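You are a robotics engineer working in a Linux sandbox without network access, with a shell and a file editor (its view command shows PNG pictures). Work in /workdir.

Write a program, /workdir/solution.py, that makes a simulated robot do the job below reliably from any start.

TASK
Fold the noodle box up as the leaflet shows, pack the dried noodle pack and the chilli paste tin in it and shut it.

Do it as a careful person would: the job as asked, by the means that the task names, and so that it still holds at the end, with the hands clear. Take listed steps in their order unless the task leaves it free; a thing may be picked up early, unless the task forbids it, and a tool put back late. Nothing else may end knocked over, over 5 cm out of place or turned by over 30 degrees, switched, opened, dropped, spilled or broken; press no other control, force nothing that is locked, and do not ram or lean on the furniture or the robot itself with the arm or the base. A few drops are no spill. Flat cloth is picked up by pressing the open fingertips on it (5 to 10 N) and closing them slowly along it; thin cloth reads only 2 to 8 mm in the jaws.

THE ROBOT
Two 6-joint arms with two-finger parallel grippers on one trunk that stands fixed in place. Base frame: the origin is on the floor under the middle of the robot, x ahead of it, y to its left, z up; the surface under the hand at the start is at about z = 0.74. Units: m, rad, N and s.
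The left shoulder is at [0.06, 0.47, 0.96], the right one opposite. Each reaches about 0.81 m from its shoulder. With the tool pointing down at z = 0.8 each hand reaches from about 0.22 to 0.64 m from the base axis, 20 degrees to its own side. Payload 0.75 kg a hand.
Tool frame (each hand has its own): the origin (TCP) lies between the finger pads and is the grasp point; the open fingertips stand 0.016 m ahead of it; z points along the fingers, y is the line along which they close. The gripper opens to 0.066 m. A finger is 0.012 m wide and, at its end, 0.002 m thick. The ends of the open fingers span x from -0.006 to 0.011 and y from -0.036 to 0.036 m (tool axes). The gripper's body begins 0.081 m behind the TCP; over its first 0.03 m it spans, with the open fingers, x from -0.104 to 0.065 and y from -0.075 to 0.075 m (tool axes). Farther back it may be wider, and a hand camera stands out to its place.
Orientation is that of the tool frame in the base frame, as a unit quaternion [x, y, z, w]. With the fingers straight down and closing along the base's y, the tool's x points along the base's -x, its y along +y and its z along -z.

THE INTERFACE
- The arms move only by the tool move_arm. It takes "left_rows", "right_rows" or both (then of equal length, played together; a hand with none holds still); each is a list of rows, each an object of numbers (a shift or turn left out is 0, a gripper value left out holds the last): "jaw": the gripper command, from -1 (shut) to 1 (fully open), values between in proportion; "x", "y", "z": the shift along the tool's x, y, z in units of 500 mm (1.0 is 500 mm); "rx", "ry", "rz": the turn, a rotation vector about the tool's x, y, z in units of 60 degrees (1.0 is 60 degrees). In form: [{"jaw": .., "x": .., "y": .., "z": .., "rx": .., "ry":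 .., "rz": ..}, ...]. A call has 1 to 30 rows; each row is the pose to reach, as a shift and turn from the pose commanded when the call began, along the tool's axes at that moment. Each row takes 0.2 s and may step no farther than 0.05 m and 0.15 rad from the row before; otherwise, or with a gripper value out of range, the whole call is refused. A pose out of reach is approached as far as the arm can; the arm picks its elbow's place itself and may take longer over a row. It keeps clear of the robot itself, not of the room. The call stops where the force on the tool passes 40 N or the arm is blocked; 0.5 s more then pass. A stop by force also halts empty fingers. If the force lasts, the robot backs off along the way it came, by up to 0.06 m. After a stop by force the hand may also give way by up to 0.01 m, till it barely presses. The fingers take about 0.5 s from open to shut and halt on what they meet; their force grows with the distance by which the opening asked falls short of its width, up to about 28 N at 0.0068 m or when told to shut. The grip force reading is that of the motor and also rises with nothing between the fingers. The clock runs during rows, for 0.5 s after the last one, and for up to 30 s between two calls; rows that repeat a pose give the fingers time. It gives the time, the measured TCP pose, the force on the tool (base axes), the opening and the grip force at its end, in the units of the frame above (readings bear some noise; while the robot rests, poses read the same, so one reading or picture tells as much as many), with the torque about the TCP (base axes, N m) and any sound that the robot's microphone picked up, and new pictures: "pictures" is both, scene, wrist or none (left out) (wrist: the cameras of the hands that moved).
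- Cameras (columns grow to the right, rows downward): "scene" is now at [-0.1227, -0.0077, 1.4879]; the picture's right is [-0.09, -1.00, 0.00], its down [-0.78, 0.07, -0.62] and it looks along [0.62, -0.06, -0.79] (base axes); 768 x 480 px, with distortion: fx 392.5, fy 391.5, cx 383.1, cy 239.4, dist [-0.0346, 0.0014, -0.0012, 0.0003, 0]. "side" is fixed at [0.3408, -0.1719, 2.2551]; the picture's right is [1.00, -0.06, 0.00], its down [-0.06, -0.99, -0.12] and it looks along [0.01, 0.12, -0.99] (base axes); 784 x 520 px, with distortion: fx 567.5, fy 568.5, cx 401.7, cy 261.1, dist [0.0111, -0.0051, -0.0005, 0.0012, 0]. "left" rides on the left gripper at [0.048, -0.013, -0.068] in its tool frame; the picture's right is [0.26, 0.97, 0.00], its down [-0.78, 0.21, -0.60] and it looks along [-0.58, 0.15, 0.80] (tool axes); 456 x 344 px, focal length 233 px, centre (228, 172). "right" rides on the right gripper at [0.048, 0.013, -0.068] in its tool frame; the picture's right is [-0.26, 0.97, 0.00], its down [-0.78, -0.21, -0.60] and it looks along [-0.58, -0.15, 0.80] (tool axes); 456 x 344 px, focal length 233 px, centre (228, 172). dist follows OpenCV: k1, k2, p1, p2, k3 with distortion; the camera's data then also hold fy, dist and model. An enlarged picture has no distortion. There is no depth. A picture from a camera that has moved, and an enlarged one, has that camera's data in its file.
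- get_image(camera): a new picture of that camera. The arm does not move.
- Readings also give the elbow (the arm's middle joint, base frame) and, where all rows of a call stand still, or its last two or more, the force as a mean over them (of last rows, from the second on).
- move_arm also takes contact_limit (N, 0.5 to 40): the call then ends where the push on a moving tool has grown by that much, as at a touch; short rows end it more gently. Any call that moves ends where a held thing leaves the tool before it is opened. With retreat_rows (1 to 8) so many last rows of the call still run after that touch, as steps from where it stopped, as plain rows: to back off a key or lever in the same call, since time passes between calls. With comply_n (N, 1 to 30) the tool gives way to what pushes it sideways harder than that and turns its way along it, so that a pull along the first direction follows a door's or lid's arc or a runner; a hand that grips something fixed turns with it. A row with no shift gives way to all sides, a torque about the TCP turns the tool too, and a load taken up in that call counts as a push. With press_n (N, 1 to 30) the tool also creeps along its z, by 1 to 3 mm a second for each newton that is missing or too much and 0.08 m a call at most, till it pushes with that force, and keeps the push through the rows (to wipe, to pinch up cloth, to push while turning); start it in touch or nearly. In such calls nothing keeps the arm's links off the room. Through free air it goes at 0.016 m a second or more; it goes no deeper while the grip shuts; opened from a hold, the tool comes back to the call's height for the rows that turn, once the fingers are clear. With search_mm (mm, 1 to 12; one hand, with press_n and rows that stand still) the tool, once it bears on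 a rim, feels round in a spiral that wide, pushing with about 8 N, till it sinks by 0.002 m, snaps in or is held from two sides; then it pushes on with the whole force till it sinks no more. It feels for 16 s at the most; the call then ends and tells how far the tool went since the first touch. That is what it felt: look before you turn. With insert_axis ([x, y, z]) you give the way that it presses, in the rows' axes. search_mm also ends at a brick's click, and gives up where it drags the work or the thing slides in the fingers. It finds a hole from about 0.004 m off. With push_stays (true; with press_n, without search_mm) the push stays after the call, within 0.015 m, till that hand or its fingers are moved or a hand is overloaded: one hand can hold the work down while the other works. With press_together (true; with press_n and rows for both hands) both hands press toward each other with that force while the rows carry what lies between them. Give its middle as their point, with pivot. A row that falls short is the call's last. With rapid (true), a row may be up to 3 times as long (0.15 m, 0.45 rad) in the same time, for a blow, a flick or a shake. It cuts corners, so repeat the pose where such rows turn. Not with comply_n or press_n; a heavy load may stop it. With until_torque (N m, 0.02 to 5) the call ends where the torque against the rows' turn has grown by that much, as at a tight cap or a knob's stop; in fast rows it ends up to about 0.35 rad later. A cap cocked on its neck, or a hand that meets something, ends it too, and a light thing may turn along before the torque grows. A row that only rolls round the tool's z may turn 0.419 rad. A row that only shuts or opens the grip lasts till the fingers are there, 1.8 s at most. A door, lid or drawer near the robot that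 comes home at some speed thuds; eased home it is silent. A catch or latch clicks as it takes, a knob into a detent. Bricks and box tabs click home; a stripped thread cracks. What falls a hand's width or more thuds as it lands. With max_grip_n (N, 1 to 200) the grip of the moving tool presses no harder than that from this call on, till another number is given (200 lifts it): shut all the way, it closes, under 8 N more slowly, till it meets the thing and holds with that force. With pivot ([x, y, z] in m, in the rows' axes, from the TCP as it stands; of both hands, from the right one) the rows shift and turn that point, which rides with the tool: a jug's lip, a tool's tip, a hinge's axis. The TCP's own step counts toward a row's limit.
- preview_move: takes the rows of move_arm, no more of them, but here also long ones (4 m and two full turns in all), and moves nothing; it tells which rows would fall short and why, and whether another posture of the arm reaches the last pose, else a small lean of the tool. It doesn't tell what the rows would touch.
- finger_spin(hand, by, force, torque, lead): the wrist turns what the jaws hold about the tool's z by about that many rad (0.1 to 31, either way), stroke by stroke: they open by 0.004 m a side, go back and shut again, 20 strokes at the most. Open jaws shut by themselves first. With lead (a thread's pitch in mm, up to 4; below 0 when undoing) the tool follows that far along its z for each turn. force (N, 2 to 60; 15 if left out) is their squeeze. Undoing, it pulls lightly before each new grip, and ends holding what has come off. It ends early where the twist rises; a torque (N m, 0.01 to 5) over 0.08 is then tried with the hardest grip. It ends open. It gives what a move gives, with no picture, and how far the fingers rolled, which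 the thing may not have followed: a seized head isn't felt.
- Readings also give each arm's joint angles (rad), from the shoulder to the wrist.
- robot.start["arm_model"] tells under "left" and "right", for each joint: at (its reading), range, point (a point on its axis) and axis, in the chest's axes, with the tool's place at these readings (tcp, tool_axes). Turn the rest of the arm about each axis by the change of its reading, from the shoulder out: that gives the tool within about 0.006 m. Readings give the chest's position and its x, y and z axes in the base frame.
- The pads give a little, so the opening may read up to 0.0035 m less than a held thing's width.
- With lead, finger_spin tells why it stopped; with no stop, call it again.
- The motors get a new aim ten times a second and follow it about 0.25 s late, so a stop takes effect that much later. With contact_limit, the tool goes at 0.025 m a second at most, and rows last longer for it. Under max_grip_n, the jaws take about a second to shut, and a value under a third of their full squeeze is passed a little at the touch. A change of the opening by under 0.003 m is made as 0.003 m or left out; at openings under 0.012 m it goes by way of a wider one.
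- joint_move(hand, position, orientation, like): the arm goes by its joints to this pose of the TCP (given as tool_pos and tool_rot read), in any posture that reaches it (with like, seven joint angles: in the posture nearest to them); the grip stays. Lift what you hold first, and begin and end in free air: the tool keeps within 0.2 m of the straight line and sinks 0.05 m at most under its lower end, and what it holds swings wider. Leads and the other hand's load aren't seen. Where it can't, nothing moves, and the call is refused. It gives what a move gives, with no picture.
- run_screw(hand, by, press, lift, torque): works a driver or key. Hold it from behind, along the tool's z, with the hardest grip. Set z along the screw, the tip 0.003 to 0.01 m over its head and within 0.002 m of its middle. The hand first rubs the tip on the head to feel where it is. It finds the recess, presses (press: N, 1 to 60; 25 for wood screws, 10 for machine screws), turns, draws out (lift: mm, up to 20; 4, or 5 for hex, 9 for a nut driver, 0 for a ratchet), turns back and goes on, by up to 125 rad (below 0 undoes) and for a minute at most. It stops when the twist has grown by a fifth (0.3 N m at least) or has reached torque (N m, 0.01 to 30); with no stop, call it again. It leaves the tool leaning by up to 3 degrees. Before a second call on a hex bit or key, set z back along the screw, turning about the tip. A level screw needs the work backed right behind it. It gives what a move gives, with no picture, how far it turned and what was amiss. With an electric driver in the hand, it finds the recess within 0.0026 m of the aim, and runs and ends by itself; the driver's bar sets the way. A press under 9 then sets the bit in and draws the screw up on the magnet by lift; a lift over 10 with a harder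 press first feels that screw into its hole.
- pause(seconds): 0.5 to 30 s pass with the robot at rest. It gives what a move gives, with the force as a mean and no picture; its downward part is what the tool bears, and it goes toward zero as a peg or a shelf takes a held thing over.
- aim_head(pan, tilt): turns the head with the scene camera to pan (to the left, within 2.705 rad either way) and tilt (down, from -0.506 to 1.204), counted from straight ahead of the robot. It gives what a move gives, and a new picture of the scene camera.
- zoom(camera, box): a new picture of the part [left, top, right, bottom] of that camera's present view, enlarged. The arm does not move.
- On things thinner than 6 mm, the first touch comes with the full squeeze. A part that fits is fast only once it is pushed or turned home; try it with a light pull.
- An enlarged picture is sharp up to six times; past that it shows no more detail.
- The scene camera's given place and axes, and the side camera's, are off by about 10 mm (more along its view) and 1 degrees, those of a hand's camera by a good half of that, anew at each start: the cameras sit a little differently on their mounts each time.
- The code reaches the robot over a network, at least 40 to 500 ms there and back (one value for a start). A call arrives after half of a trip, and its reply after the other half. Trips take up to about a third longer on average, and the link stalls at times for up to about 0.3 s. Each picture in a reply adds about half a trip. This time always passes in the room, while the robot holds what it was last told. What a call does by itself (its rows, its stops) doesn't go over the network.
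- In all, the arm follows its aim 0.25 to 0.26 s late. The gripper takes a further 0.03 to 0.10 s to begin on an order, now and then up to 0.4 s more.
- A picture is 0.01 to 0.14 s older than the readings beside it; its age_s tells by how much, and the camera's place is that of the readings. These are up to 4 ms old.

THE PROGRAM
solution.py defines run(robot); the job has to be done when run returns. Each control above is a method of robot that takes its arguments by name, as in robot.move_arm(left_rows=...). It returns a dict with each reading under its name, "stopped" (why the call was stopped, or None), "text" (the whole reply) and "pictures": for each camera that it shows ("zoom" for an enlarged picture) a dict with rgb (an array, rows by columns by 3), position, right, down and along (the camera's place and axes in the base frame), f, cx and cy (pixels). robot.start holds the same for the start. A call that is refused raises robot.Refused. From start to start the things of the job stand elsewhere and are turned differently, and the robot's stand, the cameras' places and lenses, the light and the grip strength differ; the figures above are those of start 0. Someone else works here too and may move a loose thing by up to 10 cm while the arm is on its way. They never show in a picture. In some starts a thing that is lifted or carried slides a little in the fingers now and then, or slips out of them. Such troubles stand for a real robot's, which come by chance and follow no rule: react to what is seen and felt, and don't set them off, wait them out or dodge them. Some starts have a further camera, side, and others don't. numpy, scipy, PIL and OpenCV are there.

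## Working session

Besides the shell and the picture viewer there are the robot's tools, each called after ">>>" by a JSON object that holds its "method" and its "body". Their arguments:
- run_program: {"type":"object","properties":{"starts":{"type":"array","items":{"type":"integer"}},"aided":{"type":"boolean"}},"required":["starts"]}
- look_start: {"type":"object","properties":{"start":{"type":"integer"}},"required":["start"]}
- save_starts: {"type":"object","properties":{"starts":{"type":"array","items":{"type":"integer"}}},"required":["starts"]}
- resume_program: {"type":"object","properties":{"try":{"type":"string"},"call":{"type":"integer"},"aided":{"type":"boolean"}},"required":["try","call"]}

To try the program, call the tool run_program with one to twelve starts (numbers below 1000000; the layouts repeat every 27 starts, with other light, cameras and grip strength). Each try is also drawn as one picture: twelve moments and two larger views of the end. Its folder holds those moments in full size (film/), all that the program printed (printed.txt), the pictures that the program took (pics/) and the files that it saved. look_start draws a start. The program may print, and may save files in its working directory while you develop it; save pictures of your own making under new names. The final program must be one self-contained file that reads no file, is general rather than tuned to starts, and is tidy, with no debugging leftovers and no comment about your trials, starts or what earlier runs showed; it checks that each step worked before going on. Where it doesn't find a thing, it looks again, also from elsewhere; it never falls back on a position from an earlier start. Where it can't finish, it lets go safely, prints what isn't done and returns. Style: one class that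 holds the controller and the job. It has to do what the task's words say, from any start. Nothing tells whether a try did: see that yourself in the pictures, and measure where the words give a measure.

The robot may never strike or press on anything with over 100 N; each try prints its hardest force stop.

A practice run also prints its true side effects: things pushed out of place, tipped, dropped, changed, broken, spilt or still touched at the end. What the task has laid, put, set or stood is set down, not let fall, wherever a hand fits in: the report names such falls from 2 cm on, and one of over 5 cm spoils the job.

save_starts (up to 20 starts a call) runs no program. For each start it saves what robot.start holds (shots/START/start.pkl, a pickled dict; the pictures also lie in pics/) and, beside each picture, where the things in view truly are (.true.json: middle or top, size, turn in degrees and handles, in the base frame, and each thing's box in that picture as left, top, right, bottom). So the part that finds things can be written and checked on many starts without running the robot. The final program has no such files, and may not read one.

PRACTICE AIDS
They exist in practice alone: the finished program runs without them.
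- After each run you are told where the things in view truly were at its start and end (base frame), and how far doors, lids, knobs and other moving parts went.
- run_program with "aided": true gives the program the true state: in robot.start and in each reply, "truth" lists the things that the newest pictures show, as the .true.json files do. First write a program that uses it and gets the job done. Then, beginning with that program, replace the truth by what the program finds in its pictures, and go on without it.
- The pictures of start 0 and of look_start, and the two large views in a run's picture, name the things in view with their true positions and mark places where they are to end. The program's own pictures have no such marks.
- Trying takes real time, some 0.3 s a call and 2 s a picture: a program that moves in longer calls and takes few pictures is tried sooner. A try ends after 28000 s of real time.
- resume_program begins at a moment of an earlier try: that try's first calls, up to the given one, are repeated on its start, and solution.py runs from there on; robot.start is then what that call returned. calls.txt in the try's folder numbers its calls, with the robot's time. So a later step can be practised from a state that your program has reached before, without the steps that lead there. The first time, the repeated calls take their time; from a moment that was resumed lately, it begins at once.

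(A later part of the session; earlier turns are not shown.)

```bash
cd /workdir && python3 - <<'E'
import ast,re,collections
src=open('solution.py').read()
t=ast.parse(src)
names=set()
for n in t.body:
    if isinstance(n,ast.FunctionDef): names.add(n.name)
    elif isinstance(n,ast.ClassDef):
        names.add(n.name)
        for m in n.body:
            if isinstance(m,ast.FunctionDef): names.add(m.name)
    elif isinstance(n,ast.Assign):
        for x in ast.walk(n.targets[0]):
            if isinstance(x,ast.Name): names.add(x.id)
    elif isinstance(n,(ast.Import,ast.ImportFrom)):
        for a in n.names: names.add(a.asname or a.name)
for n in sorted(names):
    c=len(re.findall(r'\b'+re.escape(n)+r'\b',src))
    if c<2: print('unused',n)
attrs=collections.Counter(re.findall(r'self\.(\w+)',src))
print([a for a,c in attrs.items() if c<2 and a not in names])
print([n.name for n in t.body if isinstance(n,ast.ClassDef)])
print(max(len(l) for l in src.splitlines()))
E
grep -n -i "open(\|truth\|pickle\|start [0-9]\|trial\|debug\|print(" solution.py; sed -n 400,800p solution.py
```

```text
unused __init__
[]
['NoodleBoxJob']
133
1572:                print('While drawing back:', trouble)
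1582:                    print(f'While {name}: {trouble}')
1585:                print('Not done:', ', '.join(name for name, *_ in stages[index:]))
1587:        print('The box is folded, packed and shut.')
    for name, (turn, origin) in poses.items():
        corners = project(view, corners_of(name, turn, origin))
        depth = CARD / 2 - (points - origin) @ turn[:, 2]
        seen &= ~(inside(corners, pixels) & (depth * np.sign((view.origin - origin) @ turn[:, 2]) > CARD / 4))
        rim &= ~(inside(corners, pixels + 0.7 * scale * normal) | inside(corners, pixels + 4 * scale * normal))
    spread = np.abs((normal * thick).sum(1, keepdims=True)) * normal * rim[:, None]
    return SimpleNamespace(pixels=pixels + spread, normal=normal, scale=scale, rim=seen & rim,
                           ridge=seen & ~rim & EDGE_IS_CUT, length=np.linalg.norm(along, axis=1) / scale)


def edge_evidence(view, edges):
    """How well each edge shows: rims as an end of the card's colour, cut edges over card as a bright line."""
    def across(layer, distance):
        return sample(layer, edges.pixels + distance * edges.normal)

    fall = across(view.warmth, -1.3) - across(view.warmth, 0.7)
    ridge = across(view.light, 0) - (across(view.light, -2.5 * edges.scale) + across(view.light, 2.5 * edges.scale)) / 2
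    return edges.length * (edges.rim * (np.tanh(np.maximum(fall, 0) / 0.06) - 0.5) +
                           edges.ridge * (np.tanh(np.maximum(ridge, 0) / 0.1) - 0.3))


def spot_item(view, item, z, area, white):
    """Finds the item's coloured patch on a level plane; returns its (x, y, turn), or None."""
    step = max(MM, (area[1] - area[0]) / 300)
    colours, places = plan_of(view, z, step, area)
    colours = colours * white.mean() / white
    tint = colours @ item.tint / (colours.sum(-1) + 20) * (colours[..., :2].max(-1) > 0.9 * colours[..., 2])
    glare = cv2.getStructuringElement(cv2.MORPH_ELLIPSE, (2 * int(GLARE / 2 / step) + 1,) * 2)
    near = cv2.dilate(cv2.morphologyEx(np.uint8(tint > 1), cv2.MORPH_OPEN, np.ones((3, 3))), glare, iterations=2)
    mask = cv2.morphologyEx(near * (tint > 0.4), cv2.MORPH_CLOSE, glare)
    found = []
    for contour in cv2.findContours(mask, cv2.RETR_EXTERNAL, cv2.CHAIN_APPROX_NONE)[0]:
        points = places[contour[:, 0, 1], contour[:, 0, 0], :2] / MM
        middle, sides, turn = cv2.minAreaRect(points.astype(np.float32))
        turn, sides = turn + 90 * (sides[1] > sides[0]), np.sort(sides)[::-1] + step / MM
        ratio = sides / item.patch[:2]
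        filled = cv2.contourArea(cv2.convexHull(contour)) * (step / MM) ** 2 / sides.prod()
        if ratio.min() > 0.35 and ratio.max() < 1.6 and filled > 0.45:
            found.append((np.abs(np.log(ratio)).sum(), middle[0] * MM, middle[1] * MM, turn * DEG * (item is PACK)))
    return np.array(min(found)[1:]) if found else None


class NoodleBoxJob:
    """The controller and the job. A step that goes wrong raises RuntimeError and is tried again."""

    def __init__(self, robot):
        self.robot = robot
        self.reading = robot.start
        self.arm_error = {h: np.zeros(len(ARM_SPREAD)) for h in HANDS}
        self.head_error = np.zeros(6)
        self.scene = self.gaze = self.found_at = None
        self.white = {}
        self.aim, self.sent, self.slack, self.push = {}, {}, {}, {}
        self.jaw = {h: 1.0 for h in HANDS}
        for hand in HANDS:
            self.take_over(hand)
        self.box = np.zeros(3)
        self.folds = {name: 0.0 for name in PANELS if name != 'floor'}
        self.mirror = 1
        self.front_hand, self.back_hand = HANDS
        self.clicks = 0

    # ------------------------------------------------------------ moving
    def read_pose(self, hand):
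        axes = Rotation.from_quat(self.reading[hand + '_tool_rot']).as_matrix()
        return np.array(self.reading[hand + '_tool_pos']) + axes @ TIP, axes

    def joints(self, hand):
        return inverse(hand, *self.read_pose(hand))[0]

    def pose(self, hand):
        """Where the fingertips truly are."""
        return true_pose(hand, self.joints(hand), self.arm_error[hand])

    def opening(self, hand):
        return self.reading[hand + '_grip_width'] / MM

    def slacken(self, hand):
        """Aims at where the hand is, so that its joints rest in their friction and press on nothing."""
        self.aim[hand], self.slack[hand], self.push[hand] = self.pose(hand), np.zeros(6), np.zeros(3)

    def take_over(self, hand):
        """Starts from where the hand is; at rest the robot holds it there against its weight."""
        self.slacken(hand)
        self.sent[hand] = self.command_for(hand, *self.aim[hand], np.zeros(3))

    def call(self, control, **arguments):
        try:
            reply = getattr(self.robot, control)(**arguments)
        except self.robot.Refused as refusal:
            for hand in HANDS:
                self.take_over(hand)
            raise RuntimeError(f'the robot refused {control}: {refusal}') from refusal
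        if 'left_tool_pos' in reply:
            self.reading = reply
        self.clicks += sum(line.count('click') for line in re.findall(r'heard:.*', reply['text']))
        return reply

    def command_for(self, hand, tip, axes, push, ease=1.0):
        """The pose to command so that the soft, rubbing arm comes to this pose and pushes with this force.

        With ease below 1 a joint takes up only that share of its dead band in one row."""
        q = inverse(hand, tip, axes)[0]
        jacobian = forward(hand, q)[2]
        moved = 10 * (q - inverse(hand, *self.aim[hand])[0]) + 2 * jacobian.T @ (push - self.push[hand]) / STIFFNESS
        moved = np.clip(moved, -2 * ease * FRICTION, 2 * ease * FRICTION)
        self.slack[hand] = np.clip(self.slack[hand] + moved, -FRICTION, FRICTION)
        self.aim[hand], self.push[hand] = (tip, axes), push
        lead = self.slack[hand] + SAG * jacobian[2] + jacobian.T @ push / STIFFNESS
        return forward(hand, joints_for(hand, tip, axes, self.arm_error[hand]) + lead)[:2]

    def steps_along(self, hand, way, step=0.03, turn=0.11):
        """Splits waypoints (dicts of at, axes, gap, push, rows, ease) into steps of one row each."""
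        (tip, axes), push, steps = self.aim[hand], self.push[hand], []
        for point in way:
            to_tip, to_axes = np.array(point.get('at', tip), float), point.get('axes', axes)
            to_push = np.array(point.get('push', push), float)
            roll = inverse(hand, to_tip, to_axes)[0][5] - inverse(hand, tip, axes)[0][5]
            roll *= -SIDE[hand] * (abs(roll) > 1.5)          # a long roll goes the way that the wrist allows
            swing = to_vector(axes.T @ to_axes @ rot_z(-roll))
            count = int(np.ceil(max(np.linalg.norm(to_tip - tip) / step, np.linalg.norm(swing + roll * UP) / turn,
                                    point.get('rows', 1)) - 1e-6))
            for s in np.arange(1, count + 1) / count:
                steps.append((point.get('gap'), tip + (to_tip - tip) * s, axes @ from_vector(swing * s) @ rot_z(roll * s),
                              push + (to_push - push) * s, point.get('ease', 1.0)))
            tip, axes, push = to_tip, to_axes, to_push
        return steps

    def move(self, ways, carrying=False, **options):
        """Plays waypoints for one or both hands.

        Card that shifts between the fingers may end a call as a lost load would; the move then goes on."""
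        steps = {h: self.steps_along(h, way) for h, way in ways.items()}
        goals = []
        for i in range(max(len(own) for own in steps.values())):
            goals.append({})
            for hand, own in steps.items():
                gap, *pose = own[min(i, len(own) - 1)]
                self.jaw[hand] = self.jaw[hand] if gap is None else min(2 * gap / OPEN - 1, 1.0)
                goals[-1][hand] = (*self.command_for(hand, *pose), self.jaw[hand])
        for _ in range(5):
            why, goals = self.play(goals, options)
            if not why:
                return
            if carrying or 'left the tool' not in why:
                break
            idle = {h: (*self.sent[h], self.jaw[h]) for h in HANDS if h not in goals[0]}
            goals = [{**idle, **goal} for goal in [goals[0]] + goals]
            for hand in HANDS:
                q = self.joints(hand)
                self.sent[hand] = forward(hand, q + SAG * forward(hand, q)[2][2])[:2]
        for hand in HANDS:
            self.take_over(hand)
        raise RuntimeError('a move was stopped: ' + str(self.reading['stopped']))

    def play(self, goals, options):
        """Sends commanded poses as rows that keep to the step limits; returns why it stopped, and the poses left."""
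        poses, last = [], self.sent
        for goal in goals:
            swing = {h: to_vector(last[h][1].T @ goal[h][1]) for h in goal}
            parts = int(np.ceil(max(max(np.linalg.norm(goal[h][0] - last[h][0]) / 0.046,
                                        np.linalg.norm(swing[h]) / 0.145, 1) for h in goal)))
            poses += [{h: (last[h][0] + (goal[h][0] - last[h][0]) * s, last[h][1] @ from_vector(swing[h] * s), goal[h][2])
                       for h in goal} for s in np.arange(1, parts + 1) / parts]
            last = goal
        for first in range(0, len(poses), 30):
            rows = {h + '_rows': self.rows_for(h, [pose[h] for pose in poses[first:first + 30]]) for h in poses[0]}
            reply = self.call('move_arm', **rows, **options)
            if reply['stopped']:
                row = re.search(r'stopped in row (\d+)', reply['text'])
                return reply['text'], poses[min(first + (int(row[1]) - 1 if row else 29), len(poses) - 1):]
        return None, []

    def rows_for(self, hand, poses):
        start, start_axes = self.sent[hand]
        rows = []
        for tip, axes, jaw in poses:
            shift = start_axes.T @ ((tip - axes @ TIP) - (start - start_axes @ TIP)) / 0.5
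            turn = to_vector(start_axes.T @ axes) / (60 * DEG)
            rows.append(dict(zip(('x', 'y', 'z', 'rx', 'ry', 'rz', 'jaw'), map(float, (*shift, *turn, jaw)))))
        self.sent[hand] = poses[-1][:2]
        return rows

    def jump(self, hand, tip, axes):
        """Goes to a pose in free air by the joints, which also fixes the arm's posture and commanded pose."""
        tip, axes = self.sent[hand] = self.command_for(hand, tip, axes, np.zeros(3))
        like = np.insert(inverse(hand, tip, axes)[0], 2, 0.0)
        self.call('joint_move', hand=hand, position=(tip - axes @ TIP).tolist(),
                  orientation=Rotation.from_matrix(axes).as_quat().tolist(), like=like.tolist())

    @staticmethod
    def rest_pose(hand):
        return np.array([0.33, 0.42 * SIDE[hand], 1.0]), attitude(0, 0, -10 * SIDE[hand])

    def rise(self, hand, height):
        """A waypoint straight above the hand's aim, at least height mm over the table."""
        tip = self.aim[hand][0]
        return dict(at=[tip[0], tip[1], max(tip[2], TABLE_Z + height * MM)], push=[0, 0, 0])

    def rest(self, *hands):
        """Takes hands that are clear of the card out of the head camera's way."""
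        ways = {h: [dict(zip(('at', 'axes'), self.rest_pose(h)), push=[0, 0, 0])] for h in hands
                if np.linalg.norm(self.aim[h][0] - self.rest_pose(h)[0]) > 0.02}
        if ways:
            self.move(ways)

    def let_up(self, *hands):
        """Eases fingertips off what they press on and lifts them."""
        self.move({h: [dict(at=self.pose(h)[0], push=[0, 0, -1], rows=3),
                       dict(at=self.pose(h)[0] + 0.01 * UP, push=[0, 0, 0], rows=2),
                       dict(at=self.pose(h)[0] + 0.1 * UP)] for h in hands})

    def withdraw(self):
        """Lets go of whatever the hands hold or press on, and takes them away upward and outward."""
        for hand in sorted(HANDS, key=lambda h: np.linalg.norm(self.push[h])):
            tip, axes = self.pose(hand)
            if np.linalg.norm(tip - self.rest_pose(hand)[0]) > 0.03:
                back = tip - 0.04 * axes[:, 2]
                self.move({hand: [dict(at=tip, axes=axes, push=[0, 0, 0], gap=self.opening(hand) + 10, rows=4),
                                  dict(at=back, rows=4)]}, max_grip_n=200)
                self.move({hand: [self.rise(hand, 130)]})
                self.jump(hand, *self.rest_pose(hand))

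    @staticmethod
    def within_reach(hand, tip, axes, reach=0.572):
        """An attitude leant outward as far as need be for the arm to reach this point without straightening."""
        across = unit(np.cross(tip - shoulder(hand), UP))
        for lean in np.arange(0, 40) * DEG:
            if inverse(hand, tip, rot(across, lean) @ axes)[1] < reach:
                break
        return rot(across, lean) @ axes

    @staticmethod
    def strain(hand, tip, axes):
        """How awkward a pose is for the arm: infinite where it is out of range or meets the robot's stand."""
        q, stretch = inverse(hand, tip, axes)
        body = tip + HAND_BODY @ axes.T
        if (stretch > 0.578 or not 0.2 < q[4] < 2.1 or abs(q[5]) > 2.9
                or np.any((body[:, 0] < STAND[0]) & (body[:, 2] < STAND[1]))
                or np.linalg.norm((body - shoulder(hand))[:, :2], axis=1).min() < 0.1):
            return np.inf
        return 0.1 * q[5] ** 2 + 0.3 * q[3] ** 2 + 2 * max(0.6 - q[4], 0) + 50 * max(stretch - 0.565, 0)

    # ------------------------------------------------------------ the box's frame
    def frame(self, box=None):
        """The box's axes; its x is mirrored where need be, so that it points toward the robot."""
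        return rot_z((self.box if box is None else box)[2]) * [self.mirror, 1, 1]

    def at(self, x, y, z=0.0, box=None):
        """A point given in mm in the box's frame (z from the table), in the base frame."""
        box = self.box if box is None else box
        return on_table(box) + self.frame(box) @ np.array([x, y, z]) * MM

    def local(self, point):
        return (point - self.at(0, 0)) @ self.frame() / MM

    def tool(self, spin, toward_x=0.0, toward_y=0.0):
        """A tool attitude in the box's frame: pointing down, leant toward x and y, its -x facing spin (degrees)."""
        roll, pitch = rot_y(-toward_x * DEG), rot_x(toward_y * DEG)
        lean = pitch @ roll if abs(np.sin(spin * DEG)) < 0.7 else roll @ pitch
        return self.frame() @ lean @ attitude(0, 0, spin) * [1, self.mirror, 1]

    def finger_offset(self, axes, gap, toward):
        """From the middle of the fingertips to the lowest pad corner of the finger that lies toward (x, y)."""
        side = np.sign(axes[:, 1] @ self.frame() @ [*toward, 0])
        return axes @ [np.clip(-axes[2, 0] * 10, -1, 1) * 5.5, side * gap / 2, 0] * MM

    def finger(self, point, axes, gap=OPEN, toward=(0, 0), push=(0, 0, 0), **more):
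        """A waypoint for one finger at a point of the box's frame, the jaws gap mm apart."""
        return dict(at=self.at(*point) - self.finger_offset(axes, gap, toward), axes=axes, gap=gap,
                    push=self.frame() @ push, **more)

    def finger_place(self, hand, gap=OPEN, toward=(0, 0)):
        tip, axes = self.pose(hand)
        return self.local(tip + self.finger_offset(axes, gap, toward))

    # ------------------------------------------------------------ the cameras
    def head_view(self, picture):
        view = make_view(picture)
        view.told = view.origin, view.axes
        view.origin, view.axes = self.camera_place(view)
        return view

    def look_round(self):
        self.scene = self.head_view(self.call('get_image', camera='scene')['pictures']['scene'])
        return self.scene

    def turn_head(self, pan, tilt):
        self.scene = self.head_view(self.call('aim_head', pan=pan, tilt=tilt)['pictures']['scene'])
        return self.scene

    def look_at(self, points, margin):
        """An enlarged picture by the head's camera of these points and a margin (m) round them."""
        size = np.array(self.scene.image.shape[1::-1])
        pixels = project(self.scene, np.atleast_2d(points))
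        spare = margin / np.linalg.norm(np.mean(np.atleast_2d(points), 0) - self.scene.origin) * self.scene.focal[0]
        half = np.clip(((np.ptp(pixels, axis=0) / 2 + spare) / size).max(), 1 / 12, 1 / 2) * size
        middle = np.clip((pixels.min(0) + pixels.max(0)) / 2, half, size - half)
        box = [int(v) for v in (*(middle - half), *(middle + half))]
        return self.head_view(self.call('zoom', camera='scene', box=box)['pictures']['zoom'])

    def hand_view(self, hand):
        view = make_view(self.call('get_image', camera=hand)['pictures'][hand])
        tip, axes = self.read_pose(hand)
        view.hand, view.joints = hand, self.joints(hand)
        view.told = axes.T @ (view.origin - tip), axes.T @ view.axes
        view.origin, view.axes = self.camera_place(view)
        return view

    def camera_place(self, view):
        """Where the camera of a view truly was."""
        if not view.hand:
            return shifted(*view.told, self.head_error)
        tip, axes = true_pose(view.hand, view.joints, self.arm_error[view.hand])
        origin, own_axes = shifted(*view.told, self.arm_error[view.hand][6:12])
        return tip + axes @ origin, axes @ own_axes

    # ------------------------------------------------------------ calibrating on the flat blank
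    def over_blank(self, origin, axes):
        """A pose in the frame of the flat blank."""
        return (origin - self.at(0, 0)) @ rot_z(self.box[2]), rot_z(-self.box[2]) @ axes

    def fit_calibration(self, views, rough):
        """Fits the blank's place and the errors of arms and cameras to the views; returns those that agree with it."""
        sights, start = [], self.box
        for view in views:
            place = self.over_blank(*self.camera_place(view))
            sight = sight_flat(view, turn_onto_flat(view, place, self.white[view.hand]), 16) if rough else sight_flat(view, place, 6)
            sights += [(view, *sight)] if sight else []

        def misses(scaled):
            self.box, self.head_error = start + scaled[:3] * [0.03, 0.03, 0.1], scaled[3:9] * HEAD_SPREAD
            self.arm_error = dict(zip(HANDS, scaled[9:].reshape(2, -1) * ARM_SPREAD))
            out = [scaled]
            for view, (seen_origin, seen_axes), weight in sights:
                origin, axes = self.over_blank(*self.camera_place(view))
                miss = weight @ np.r_[origin - seen_origin, to_vector(axes @ seen_axes.T)]
                out.append(miss / (1 + miss @ miss / 30) ** 0.3)
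            return np.concatenate(out)

        best = least_squares(misses, np.zeros(9 + 2 * len(ARM_SPREAD)), max_nfev=15).x
        sizes = np.linalg.norm(misses(best)[len(best):].reshape(-1, 6), axis=1)
        return [view for (view, *_), size in zip(sights, sizes) if size < 5]

    def viewpoints(self, hand, count):
        """Poses over the blank that differ much in every joint, from which the hand's camera sees much of it."""
        view, random, found = self.hand_view(hand), np.random.default_rng(0), []
        outline = FLAT_POINTS[::4] @ rot_z(self.box[2]).T + self.at(0, 0)
        for _ in range(4000):
            tip = random.uniform([0.28, -0.05, 0.11], [0.5, 0.3, 0.2]) * [1, SIDE[hand], 1] + [0, self.box[1], TABLE_Z]
            axes = attitude(*random.uniform([0, 0, 0], [360, 45, 360]))
            x, y = project(view, outline, (tip + axes @ view.told[0], axes @ view.told[1])).T / view.centre[:, None] - 1
            seen = np.mean((abs(x) < 0.95) & (abs(y) < 0.95) & ((y < -0.35) | (abs(x) < 0.3)))
            q, body = inverse(hand, tip, axes)[0], tip + HAND_BODY @ axes.T
            if seen > 0.35 and self.strain(hand, tip, axes) < 2 and q[4] > 0.35 and body[:, 0].max() < 0.57:
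                found.append((q, tip, axes))
        if len(found) < count:
            raise RuntimeError('the blank lies out of reach')
        joints = np.array([q for q, _, _ in found])
        joints, chosen = joints / joints.std(0), [0]
        while len(chosen) < count:
            chosen.append(np.linalg.norm(joints[:, None] - joints[chosen], axis=2).min(1).argmax())
        return [found[i][1:] for i in sorted(chosen, key=lambda i: joints[i, 5])]

    def find_blank(self):
        """Looks for the flat blank, straight ahead first, then to either side."""
        for self.gaze in ((0, 0.95), (0.4, 0.9), (-0.4, 0.9), (0, 0.7)):
            self.turn_head(*self.gaze)
            if self.search_box(180) > 0.45:
                self.white[None] = table_colour(self.scene)
                return
        raise RuntimeError('the flat blank is nowhere to be seen')

    def calibrate(self):
        """Finds the blank, and from its edges in all three cameras where the hands and cameras truly are."""
        for hand in HANDS:
            self.jump(hand, *self.rest_pose(hand))
        self.find_blank()
        outline = np.array([self.at(*corner) for corner in OUTLINE])
        views = [self.look_at(outline, 0.03)]
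        for hand in HANDS:
            for pose in self.viewpoints(hand, 12):
                self.jump(hand, *pose)
                self.call('pause', seconds=0.5)
                views.append(self.hand_view(hand))
            self.white[hand] = np.median([table_colour(view) for view in views if view.hand == hand], axis=0)
            self.jump(hand, *self.rest_pose(hand))
        views.append(self.look_at(outline, 0.03))
        self.fit_calibration(views, rough=True)
        agreed = [view.hand for view in self.fit_calibration(views, rough=False)]
        if agreed.count(None) < 2 or min(agreed.count(h) for h in HANDS) < 9:
            raise RuntimeError('the views of the blank do not agree')
        for hand in HANDS:
            self.aim[hand] = self.pose(hand)
        self.look_round()
        self.mirror = 1 if np.cos(self.box[2]) < 0 else -1
        self.front_hand, self.back_hand = HANDS[::self.mirror]
        self.found_at = self.box[0]

    # ------------------------------------------------------------ following the box
    def panel_poses(self, box=None):
```

```bash
cd /workdir && sed -n 800,1200p solution.py
```

```text
    def panel_poses(self, box=None):
        return {name: (self.frame(box) @ turn, self.at(*shift, box)) for name, (turn, shift) in panel_frames(self.folds).items()}

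    def card_corners(self):
        return np.vstack([corners_of(name, *pose) for name, pose in self.panel_poses().items()])

    def search_box(self, turned):
        """Looks for the box as it is folded now, anywhere and turned by up to so many degrees; returns the match."""
        eye, shapes = self.scene.origin, {}
        for yaw in self.box[2] + np.arange(-turned, turned, 4) * DEG:
            rays = [corners_of(name, *pose) - eye for name, pose in self.panel_poses([*self.box[:2], yaw]).items()]
            shapes[wrap(yaw)] = [(eye + ray * (TABLE_Z - eye[2]) / ray[:, 2:])[:, :2] - self.box[:2] for ray in rays]
        self.box, match = search_card(self.scene, shapes)
        return match

    def fit_rims(self, view, names, reach):
        """Fits the box's place and the named creases to rims within reach pixels; returns the share of rims met."""
        def nudge(step):
            self.box = self.box + step[:3] * [MM, MM, 0.01]
            self.folds.update({name: self.folds[name] + turn for name, turn in zip(names, step[3:])})
            return project(view, edge_points(self.panel_poses()))

        units = np.eye(3 + len(names))
        for radius in np.maximum(reach * np.array([1, 0.6, 0.3, 0]), 4):
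            edges = card_edges(view, self.panel_poses())
            found, good = find_rims(view, edges.pixels, edges.normal, radius)
            good &= edges.rim
            if good.sum() < 25:
                return 0.0
            slopes = np.array([((nudge(step) - nudge(-step)) * edges.normal).sum(1) for step in units]).T[good]
            misses = ((found - edges.pixels) * edges.normal).sum(1)[good]
            best = least_squares(lambda step: np.r_[slopes @ step - misses, 0.3 * step], 0 * units[0], loss='cauchy',
                                 f_scale=radius / 4).x
            nudge(best)
        return np.sum(np.abs(slopes @ best - misses) < 1 + edges.scale) / edges.rim.sum()

    def fit_fold(self, view, name, expected):
        """Turns a crease of the model to the angle at which the card's edges show best."""
        def score(angle):
            self.folds[name] = angle
            return edge_evidence(view, card_edges(view, self.panel_poses())).sum() - min(abs(angle - expected) / 20, 2)

        least = 60 if name == 'lid' and self.folds['back'] > 80 else -3       # only a lowered lid keeps the back upright
        best = max([self.folds[name], *np.arange(least, 110 if 'ear' in name else 97, 1.5)], key=score)
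        self.folds[name] = max(best + np.arange(-1, 1.1, 0.5), key=score)

    def measure(self, view, expected):
        """Fits the model to a view; returns the share of its rims that are there."""
        self.folds.update(expected)
        self.fit_rims(view, expected, 28)
        for name, angle in expected.items():
            self.fit_fold(view, name, angle)
        return self.fit_rims(view, expected, 7)

    def observe(self, expected=None):
        """Measures the box's place, and the angles of the creases for which an expected angle is given."""
        before = self.box, dict(self.folds)
        if not expected:
            expected = {name: self.folds[name] for name in ('back', 'lid') if 5 < self.folds['back'] < 80}
        for _ in range(3):
            self.folds.update(expected)
            if self.measure(self.look_at(self.card_corners(), 0.04), expected) > 0.6:
                return
            self.box, self.folds = before[0], {**before[1], **expected}
            self.look_round()
            self.search_box(48)
        self.box, self.folds = before
        raise RuntimeError('the box does not look as it should')

    def check_unmoved(self):
        before = self.box
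        self.observe()
        if not self.lies_at(before):
            raise RuntimeError('the box has been moved')

    def lies_at(self, place):
        return np.linalg.norm((self.box - place)[:2]) < 0.012 and abs(wrap(self.box[2] - place[2])) < 5 * DEG

    # ------------------------------------------------------------ placing and holding the box
    def work_place(self, aside):
        """A place of the box, square to the robot and aside mm toward the front hand."""
        ahead = np.clip(self.found_at - 0.045, 0.415, 0.425) - 0.005 * (aside < SIDES_ASIDE)
        return np.array([ahead, aside * MM * self.mirror, np.pi * (self.mirror > 0)])

    def bring_to(self, aside):
        """Slides the box to where both arms reach what is to be done next."""
        goal = self.work_place(aside)
        for _ in range(3):
            if self.lies_at(goal):
                return
            (self.slide_tray if self.folds['inner'] > 75 else self.drag_blank)(goal)
            self.rest(*HANDS)
            self.observe()
        if not self.lies_at(goal):
            raise RuntimeError('the box does not slide into place')

    def track_to(self, goal, point):
        """The box's places on a way to the goal, in steps of 8 mm for this point of it."""
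        change = np.array([*(goal - self.box)[:2], wrap(goal[2] - self.box[2])])
        count = int((np.linalg.norm(change[:2]) + abs(change[2]) * np.linalg.norm(point) * MM) / 0.008) + 2
        return [self.box + change * s for s in np.linspace(0, 1, count + 1)]

    def drag_blank(self, goal):
        """Presses a fingertip of each hand on the flat panels and slides the blank to the goal."""
        spots, axes = {}, {}
        for hand, y in ((self.front_hand, -115 if self.folds['front'] < 15 else -10), (self.back_hand, 165)):
            span = 60 if abs(y) > 50 else 20
            spots[hand] = min(((x, y) for x in range(-span, span + 1, 20)), key=lambda p: abs(self.at(*p)[0] - 0.38))
            out = max(((self.at(*spots[hand], 0, box) - shoulder(hand))[:2] for box in (self.box, goal)),
                      key=np.linalg.norm)
            heading = np.arctan2(out[1], out[0]) / DEG
            axes[hand] = attitude(heading, np.arcsin(np.clip((np.linalg.norm(out) - 0.51) / 0.216, 0, 0.75)) / DEG, heading)
        self.move({h: [dict(at=self.at(*spots[h], 90), axes=axes[h], gap=0)] for h in HANDS})
        self.check_unmoved()
        self.move({h: [dict(at=self.at(*spots[h], 10)), dict(at=self.at(*spots[h], 2), push=[0, 0, -5], rows=3)]
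                   for h in HANDS})
        self.check_unmoved()
        held = {h: self.local(self.pose(h)[0]) for h in HANDS}
        ways, extra = {}, {h: np.zeros(3) for h in HANDS}
        for hand in HANDS:
            track = np.array([self.at(*held[hand], box) for box in self.track_to(goal, (60, 165))])
            ways[hand] = [dict(at=b, push=1.3 * unit(b - a + 1e-9) + [0, 0, -5]) for a, b in zip(track, track[1:])]
        self.move(ways)
        for _ in range(4):
            miss = {h: (self.at(*held[h], goal) - self.pose(h)[0]) * [1, 1, 0] for h in HANDS}
            if max(np.linalg.norm(m) for m in miss.values()) < 0.005:
                break
            for hand in HANDS:
                extra[hand] += 0.8 * miss[hand]
            self.move({h: [dict(at=self.at(*held[h], goal) + extra[h], rows=3)] for h in HANDS})
        self.box = goal
        self.let_up(*HANDS)

    def wall_grip(self, tilt=0.0, force=0.0, gap=0.0, z=8, **more):
        """A waypoint for the front hand on the rolled wall, the tray tipped by tilt about its front edge."""
        lift = rot_x(tilt * DEG) @ [0, 5, z]
        return self.finger(lift + [0, -62, 0], self.tool(180, -10, 1 + tilt), gap, push=(0, 0, -force), **more)

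    def take_wall(self):
        self.move({self.front_hand: [self.wall_grip(gap=40, z=110)]})
        self.check_unmoved()
        self.move({self.front_hand: [self.wall_grip(gap=40, z=30, rows=5), self.wall_grip(gap=26, z=22, rows=2)]})

    def leave_wall(self):
        self.move({self.front_hand: [self.wall_grip(gap=26, z=22, rows=4), self.wall_grip(gap=40, z=120)]})

    def slide_tray(self, goal):
        """Pinches the rolled wall and slides the tray to the goal."""
        hand = self.front_hand
        self.take_wall()
        way = [self.wall_grip(z=22, rows=4)]
        for self.box in self.track_to(goal, (60, 60)):
            way.append(self.wall_grip(z=22))
        self.move({hand: way + [dict(rows=3)]})
        self.leave_wall()

    def hold_down(self, hand, x, y, gap=OPEN, force=13, lean=42):
        """Pins the blank to the table with both fingertips of a hand."""
        axes = self.tool(270, 0, -lean) if hand == self.back_hand else self.tool(90, 0, lean)
        self.move({hand: [self.finger((x, y, 100), axes, gap)]})
        self.check_unmoved()
        self.move({hand: [self.finger((x, y, 10), axes, gap), self.finger((x, y, 2), axes, gap, push=(0, 0, -4), rows=3)]})
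        self.move({hand: [self.finger(self.finger_place(hand), axes, gap, push=(0, 0, -force), rows=3, ease=0)]})
        self.check_unmoved()

    # ------------------------------------------------------------ sides and ears
    def prise(self, edge, out, axes, length, top):
        """Raises a flat flap's edge by the friction of a front-hand finger; returns its next waypoints' maker.

        The soft waist joint alone brings the finger to the edge and pushes, which keeps it level.
        The finger is turned so that its lowest corner leads, which meets the edge square.
        A first nip leaves the edge a little off the table, so that the pad gets below it at the second."""
        hand, edge, out = self.front_hand, np.array([*edge, 0.0]), np.array([*out, 0.0])
        arm = (self.at(*edge) - shoulder(hand)) * [1, 1, 0]
        across = unit(np.cross(UP, arm)) @ self.frame()
        inward, outside = -np.sign(across @ out), 6 / abs(across @ out)
        before = edge - inward * outside * across
        axes = max((axes @ rot_z(turn * DEG) for turn in (-18, 18)), key=lambda a: abs(a[2, 1]))

        def finger(point, **more):
            return self.finger(point, axes, toward=out[:2], **more)

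        def swung(height, lead=1.0, **more):
            turn = rot_z(inward * (outside + lead * LIFT_LEAD) * MM / np.linalg.norm(arm))
            arc = self.frame() @ (height * UP + (np.sqrt(length ** 2 - height ** 2) - length) * out) * MM
            return dict(at=shoulder(hand) + turn @ (start[0] - shoulder(hand)) + arc, axes=turn @ start[1], **more)

        self.move({hand: [finger(before + 100 * UP)]})
        for onward in ([(3, -0.4, 8)], [(h, 1.0, 2) for h in np.linspace(11, top, 8)]):
            self.move({hand: [finger(before + 10 * UP), finger(before + 4 * UP, rows=2),
                              finger(before, push=(0, 0, -3), rows=4)]})
            self.slacken(hand)
            start = self.aim[hand]
            self.move({hand: [dict(rows=3, ease=0), swung(0, rows=10, ease=0), dict(rows=2, ease=0)]})
            self.move({hand: [swung(1, rows=10, ease=0.05), swung(8, rows=8)]})
            self.move({hand: [swung(height, lead, rows=rows) for height, lead, rows in onward]})
        held_back = -inward * (self.pose(hand)[0] - self.aim[hand][0]) @ self.frame() @ across / MM
        return held_back > 0.25 * LIFT_LEAD, [swung(0.7 * top, 0.3, rows=4), finger(edge + 0.5 * top * UP + 12 * out, rows=4),
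                                              finger(edge + 100 * UP + 12 * out)]

    def side_attitude(self, side):
        for lean in range(12, 46):
            axes = self.tool(90, -9 * side, lean)
            if inverse(self.front_hand, self.at(135 * side, -25), axes)[1] < 0.568:
                break
        return axes

    def side_finger(self, side, angle, reach=45.0, **more):
        """A waypoint for the front hand's outer finger, at an angle and a reach from the crease of a side."""
        point = (side * (91 + reach * np.cos(angle * DEG)), -30, 1 + reach * np.sin(angle * DEG) + max(angle - 90, 0) / 30)
        return self.finger(point, self.side_attitude(side), toward=(side, 0), **more)

    def lift_near_side(self):
        """Prises up the edge of the side that faces the robot, so far that it stays off the table."""
        self.hold_down(self.back_hand, -18, -22, 20, 14)
        clear = self.finger((100, -170, 130), self.side_attitude(1))
        for _ in range(5):
            self.move({self.front_hand: [clear]})
            self.move({self.front_hand: self.prise((153, -30), (1, 0), self.side_attitude(1), 62, 32)[1] + [clear]})
            self.rest(self.front_hand)
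            self.observe({'side+': 13})
            if self.folds['side+'] > 7:
                break
        self.let_up(self.back_hand)

    def lift_far_side(self):
        """Pins the far side and swings the blank up by the near one, so that the far crease takes a set."""
        hand = self.back_hand

        def pinch(angle, gap=0.0, z=20, **more):
            point = (182 * np.cos(angle * DEG) - 91, 10, 182 * np.sin(angle * DEG) + z)
            return self.finger(point, self.tool(270, 0, -30), gap, **more)

        self.hold_down(self.front_hand, -126, -20, 10, 11)
        self.move({hand: [pinch(0, 40, 110), pinch(0, 40, rows=5), dict(rows=2), pinch(0, rows=4)]})
        self.move({hand: [pinch(a, rows=2) for a in np.linspace(4, 38, 8)]})
        self.call('pause', seconds=4)
        self.let_up(self.front_hand)
        self.move({hand: [pinch(a, rows=2) for a in np.linspace(32, 0, 7)] + [pinch(0, 30, rows=4), pinch(0, 30, 110)]})
        self.rest(*HANDS)
        self.observe({'side-': 20, 'side+': 87})

    def fold_side(self, side, furthest):
        """Gets a finger under a lifted side, carries it round its crease to an angle, waits and follows it back."""
        hand, angle, aim = self.front_hand, self.folds[panel('side', side)], furthest - 8
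        first = 5 if angle < 45 else angle - 20
        entry = self.side_finger(side, 4, 76) if angle < 45 else self.side_finger(side, first)
        up = [self.side_finger(side, a, np.interp(a, (5, 60), (50, 45)), rows=2) for a in np.arange(first, 61, 11)]
        over = [self.side_finger(side, a, rows=2) for a in np.linspace(72, aim, 6)]
        self.move({hand: [dict(entry, at=entry['at'] + 0.09 * UP), entry, dict(rows=2)]})
        self.move({hand: up + over + [dict(rows=2)]})
        for _ in range(4):
            x, _, z = self.finger_place(hand, toward=(side, 0))
            short = furthest - np.arctan2(z - 1, side * x - 91) / DEG
            if short < 2.5:
                break
            aim += min(0.8 * short, 12)
            self.move({hand: [self.side_finger(side, aim, rows=3), dict(rows=2)]})
        self.call('pause', seconds=10)
        self.move({hand: over[::-1] + [self.side_finger(side, 70, 100)]})

    def raise_side(self, side):
        """Lifts a side off the table and folds it well past square, so that it springs back to stand upright."""
        name = panel('side', side)
        for _ in range(3):
            self.bring_to(SIDES_ASIDE)
            if self.folds[name] > 7:
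                break
            self.lift_near_side() if side > 0 else self.lift_far_side()
        if self.folds[name] <= 7:
            raise RuntimeError('a side stays flat on the table')
        self.hold_down(self.back_hand, 0, 92)
        for side in (side, 1):
            name, furthest = panel('side', side), 145
            for _ in range(3):
                if self.folds[name] > 83:
                    break
                self.fold_side(side, furthest)
                self.rest(self.front_hand)
                self.observe({name: 87})
                furthest = min(furthest + np.clip(1.5 * (88 - self.folds[name]), 0, 12) * (self.folds[name] > 60), 165)
            if self.folds[name] < 78:
                raise RuntimeError('a side does not stand up')
        self.let_up(self.back_hand)
        self.rest(self.back_hand)

    def fold_ear(self, hand, side, end, furthest):
        """Pinches an ear from above and turns it round its crease, past square, so that it stays folded in."""
        radius, first = 29 if end < 0 else 22, self.folds[panel('front ear' if end < 0 else 'back ear', side)]

        def pinch(angle, gap=0, z=44, aside=0.0, **more):
            tip = self.at(side * (91 + aside - radius * np.sin(angle * DEG)),
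                          end * (58.8 + radius * np.cos(angle * DEG)), z)
            axes = self.within_reach(hand, tip, self.tool(180 + end * side * (angle - 90)))
            return dict(at=tip, axes=axes, gap=gap, **more)

        aside, wide = 44 / np.tan(self.folds[panel('side', side)] * DEG), 44 if first < 30 else 26
        self.move({hand: [pinch(first, wide, 105, aside + 2), pinch(first, wide, aside=aside + 2, rows=4),
                          pinch(first, aside=aside, rows=4)]})
        self.move({hand: [pinch(first, rows=2)] + [pinch(a) for a in np.linspace(first, furthest, 14)[1:]]})
        self.call('pause', seconds=6)
        self.move({hand: [pinch(a) for a in np.linspace(furthest, 85, 7)[1:]] +
                   [pinch(85, 24, rows=4), pinch(85, 24, 105, rows=4)]})

    def fold_ears(self, end):
        """Folds in the two ears at the front (end -1) or at the back (+1) while the other hand holds the blank."""
        hand, holder = (self.front_hand, self.back_hand)[::-end]
        self.bring_to(SIDES_ASIDE if end < 0 else 0)
        self.hold_down(holder, 0, -92 * end)
        for side in (1, -1):
            name = panel('front ear' if end < 0 else 'back ear', side)
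            for furthest in (149, 156, 160):
                if self.folds[name] > 76:
                    break
                self.fold_ear(hand, side, end, furthest)
                self.rest(hand)
                self.observe({name: 86})
            if self.folds[name] < 68:
                raise RuntimeError('an ear does not stay folded in')
        self.let_up(holder)
        self.rest(holder)

    # ------------------------------------------------------------ the front wall
    def raise_front(self, x=-5):
        """Prises the inner wall, breaks the wall top's crease so that it will roll over, and pulls the front wall up."""
        hand = self.front_hand

        def chain(wall, top, inner, along):
            angles = np.cumsum([wall, top, inner]) * DEG
            return np.array([x, -61.2 - np.cos(angles) @ [62, 8, along], 1 + np.sin(angles) @ [62, 8, along]])

        def bend(wall, top, inner, below, lean, force, gap=OPEN):
            return self.finger(chain(wall, top, inner, 60.5 - below), self.tool(180, -10, lean), gap, (0, -1),
                               push=(0, force, -force / 5), rows=4)

        def pinch(wall, slope, lean, force=0.0, gap=0, **more):
            return self.finger(chain(wall, slope - wall, 0, 28) + 2 * UP, self.tool(180, -10, lean), gap,
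                               push=(0, 0, -force), **more)

        bends = [(7, 9, 9, 1, 2, 2.5), (8, 12, 12, 2, -4, 2.6), (7, 17, 16, 3, -8, 2.8), (6, 30, 16, 4, -10, 2.2),
                 (5, 45, 16, 7, -10, 1.6, 55), (3, 60, 15, 11, -10, 1.5, 40), (2, 75, 14, 15, -10, 1.5, 24)]
        edge = chain(self.folds['front'], self.folds['top'], self.folds['inner'], 60.5)
        if edge[2] > 10:                      # it stands off the table already, so the finger slips under it
            self.move({hand: [self.finger(edge + [0, y, z], self.tool(180, -10, 2), OPEN, (0, -1), rows=3)
                              for y, z in ((-15, 80), (-15, -8), (2, -8))]})
            bends = [way for way in bends if chain(*way[:3], 60.5)[1] > edge[1] + 2] or bends[-1:]
        else:
            lifted, way_out = self.prise((x - 5, -191.7), (0, -1), self.tool(180, -10, 9), 100, 20)
            if not lifted:
                self.move({hand: way_out})
                return
        for way in bends:
            self.move({hand: [bend(*way)]})
        self.move({hand: [bend(0, 65, 10, 30, -10, 1, 24), pinch(0, 84, -4, 1, rows=4), dict(rows=2)]})
        self.call('pause', seconds=6)
        self.move({hand: [pinch(a, np.interp(a, (0, 50), (86, 112)), np.interp(a, (0, 50), (-4, -18)), rows=2)
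                          for a in np.linspace(10, 80, 8)]})
        self.call('pause', seconds=8)
        self.move({hand: [pinch(65, 104, -12, rows=3), pinch(48, 95, -4, rows=3), pinch(48, 95, -4, gap=30, rows=4),
                          self.finger((x, -105, 135), self.tool(180, -10, 0), 30)]})

    def roll_front(self):
        """Sweeps the inner wall over with one finger while the other stands the front wall up; squeezes till it clicks."""
        hand = self.front_hand

        def jaws(outer, inner, **more):
            span = np.subtract(inner, outer)
            return self.finger((0, *outer), self.tool(180, -10, np.arctan2(span[1], span[0]) / DEG),
                               np.linalg.norm(span), (0, -1), **more)

        def rolled(top, inner, lean, force):
            angles = np.array([top, top + inner]) * DEG
            point = np.array([np.sin(angles) @ [8, 50] - 59.2, 63 + np.cos(angles) @ [8, 50]])
            return jaws((-61, point[1] - (point[0] + 61) * np.tan(lean * DEG)), point, push=(0, 0, -force), rows=4)

        def closed(gap, z, force=0.0):
            return self.finger((0, -62, z), self.tool(180, -10, 0), gap, (0, -1), push=(0, 1.5, -force), rows=4)

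        self.clicks = 0
        self.move({hand: [jaws((-186, 110), (-136, 141)), jaws((-188, 45), (-138, 76)), dict(rows=2)]})
        for y in (-110, -75, -61):
            self.move({hand: [jaws((y, 45), (y + 50, 76), rows=5)]})
        self.move({hand: [rolled(*way) for way in ((78, 14, 24, 1), (92, 18, 18, 1.5), (101, 30, 12, 2), (102, 45, 5, 2),
                                                  (101, 57, 0, 1.5))]})
        self.call('pause', seconds=6)
        self.move({hand: [closed(23, 17, 2), closed(18, 17, 2)]})
        for gap in (9.5, 8.5, 10.5, 9):
            for way in ([closed(14, 19), closed(gap, 19)], [closed(gap, 5, 8), dict(rows=3)], [closed(0, 6, 2)]):
                if self.clicks < 2:
                    self.move({hand: way})
        self.move({hand: [self.wall_grip(gap=26, z=12, rows=4), dict(rows=2), self.wall_grip(gap=30, z=130)]})

    def fold_front(self):
        """Stands the front wall up and rolls it over the ears until its tabs sit in the floor."""
        self.bring_to(0)
        self.hold_down(self.back_hand, 0, 45, 30, 13, 45)
        for _ in range(6):
            if self.folds['front'] < 20:
                self.raise_front()
                expected = {'front': 43, 'top': 38, 'inner': 5}
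            else:
```

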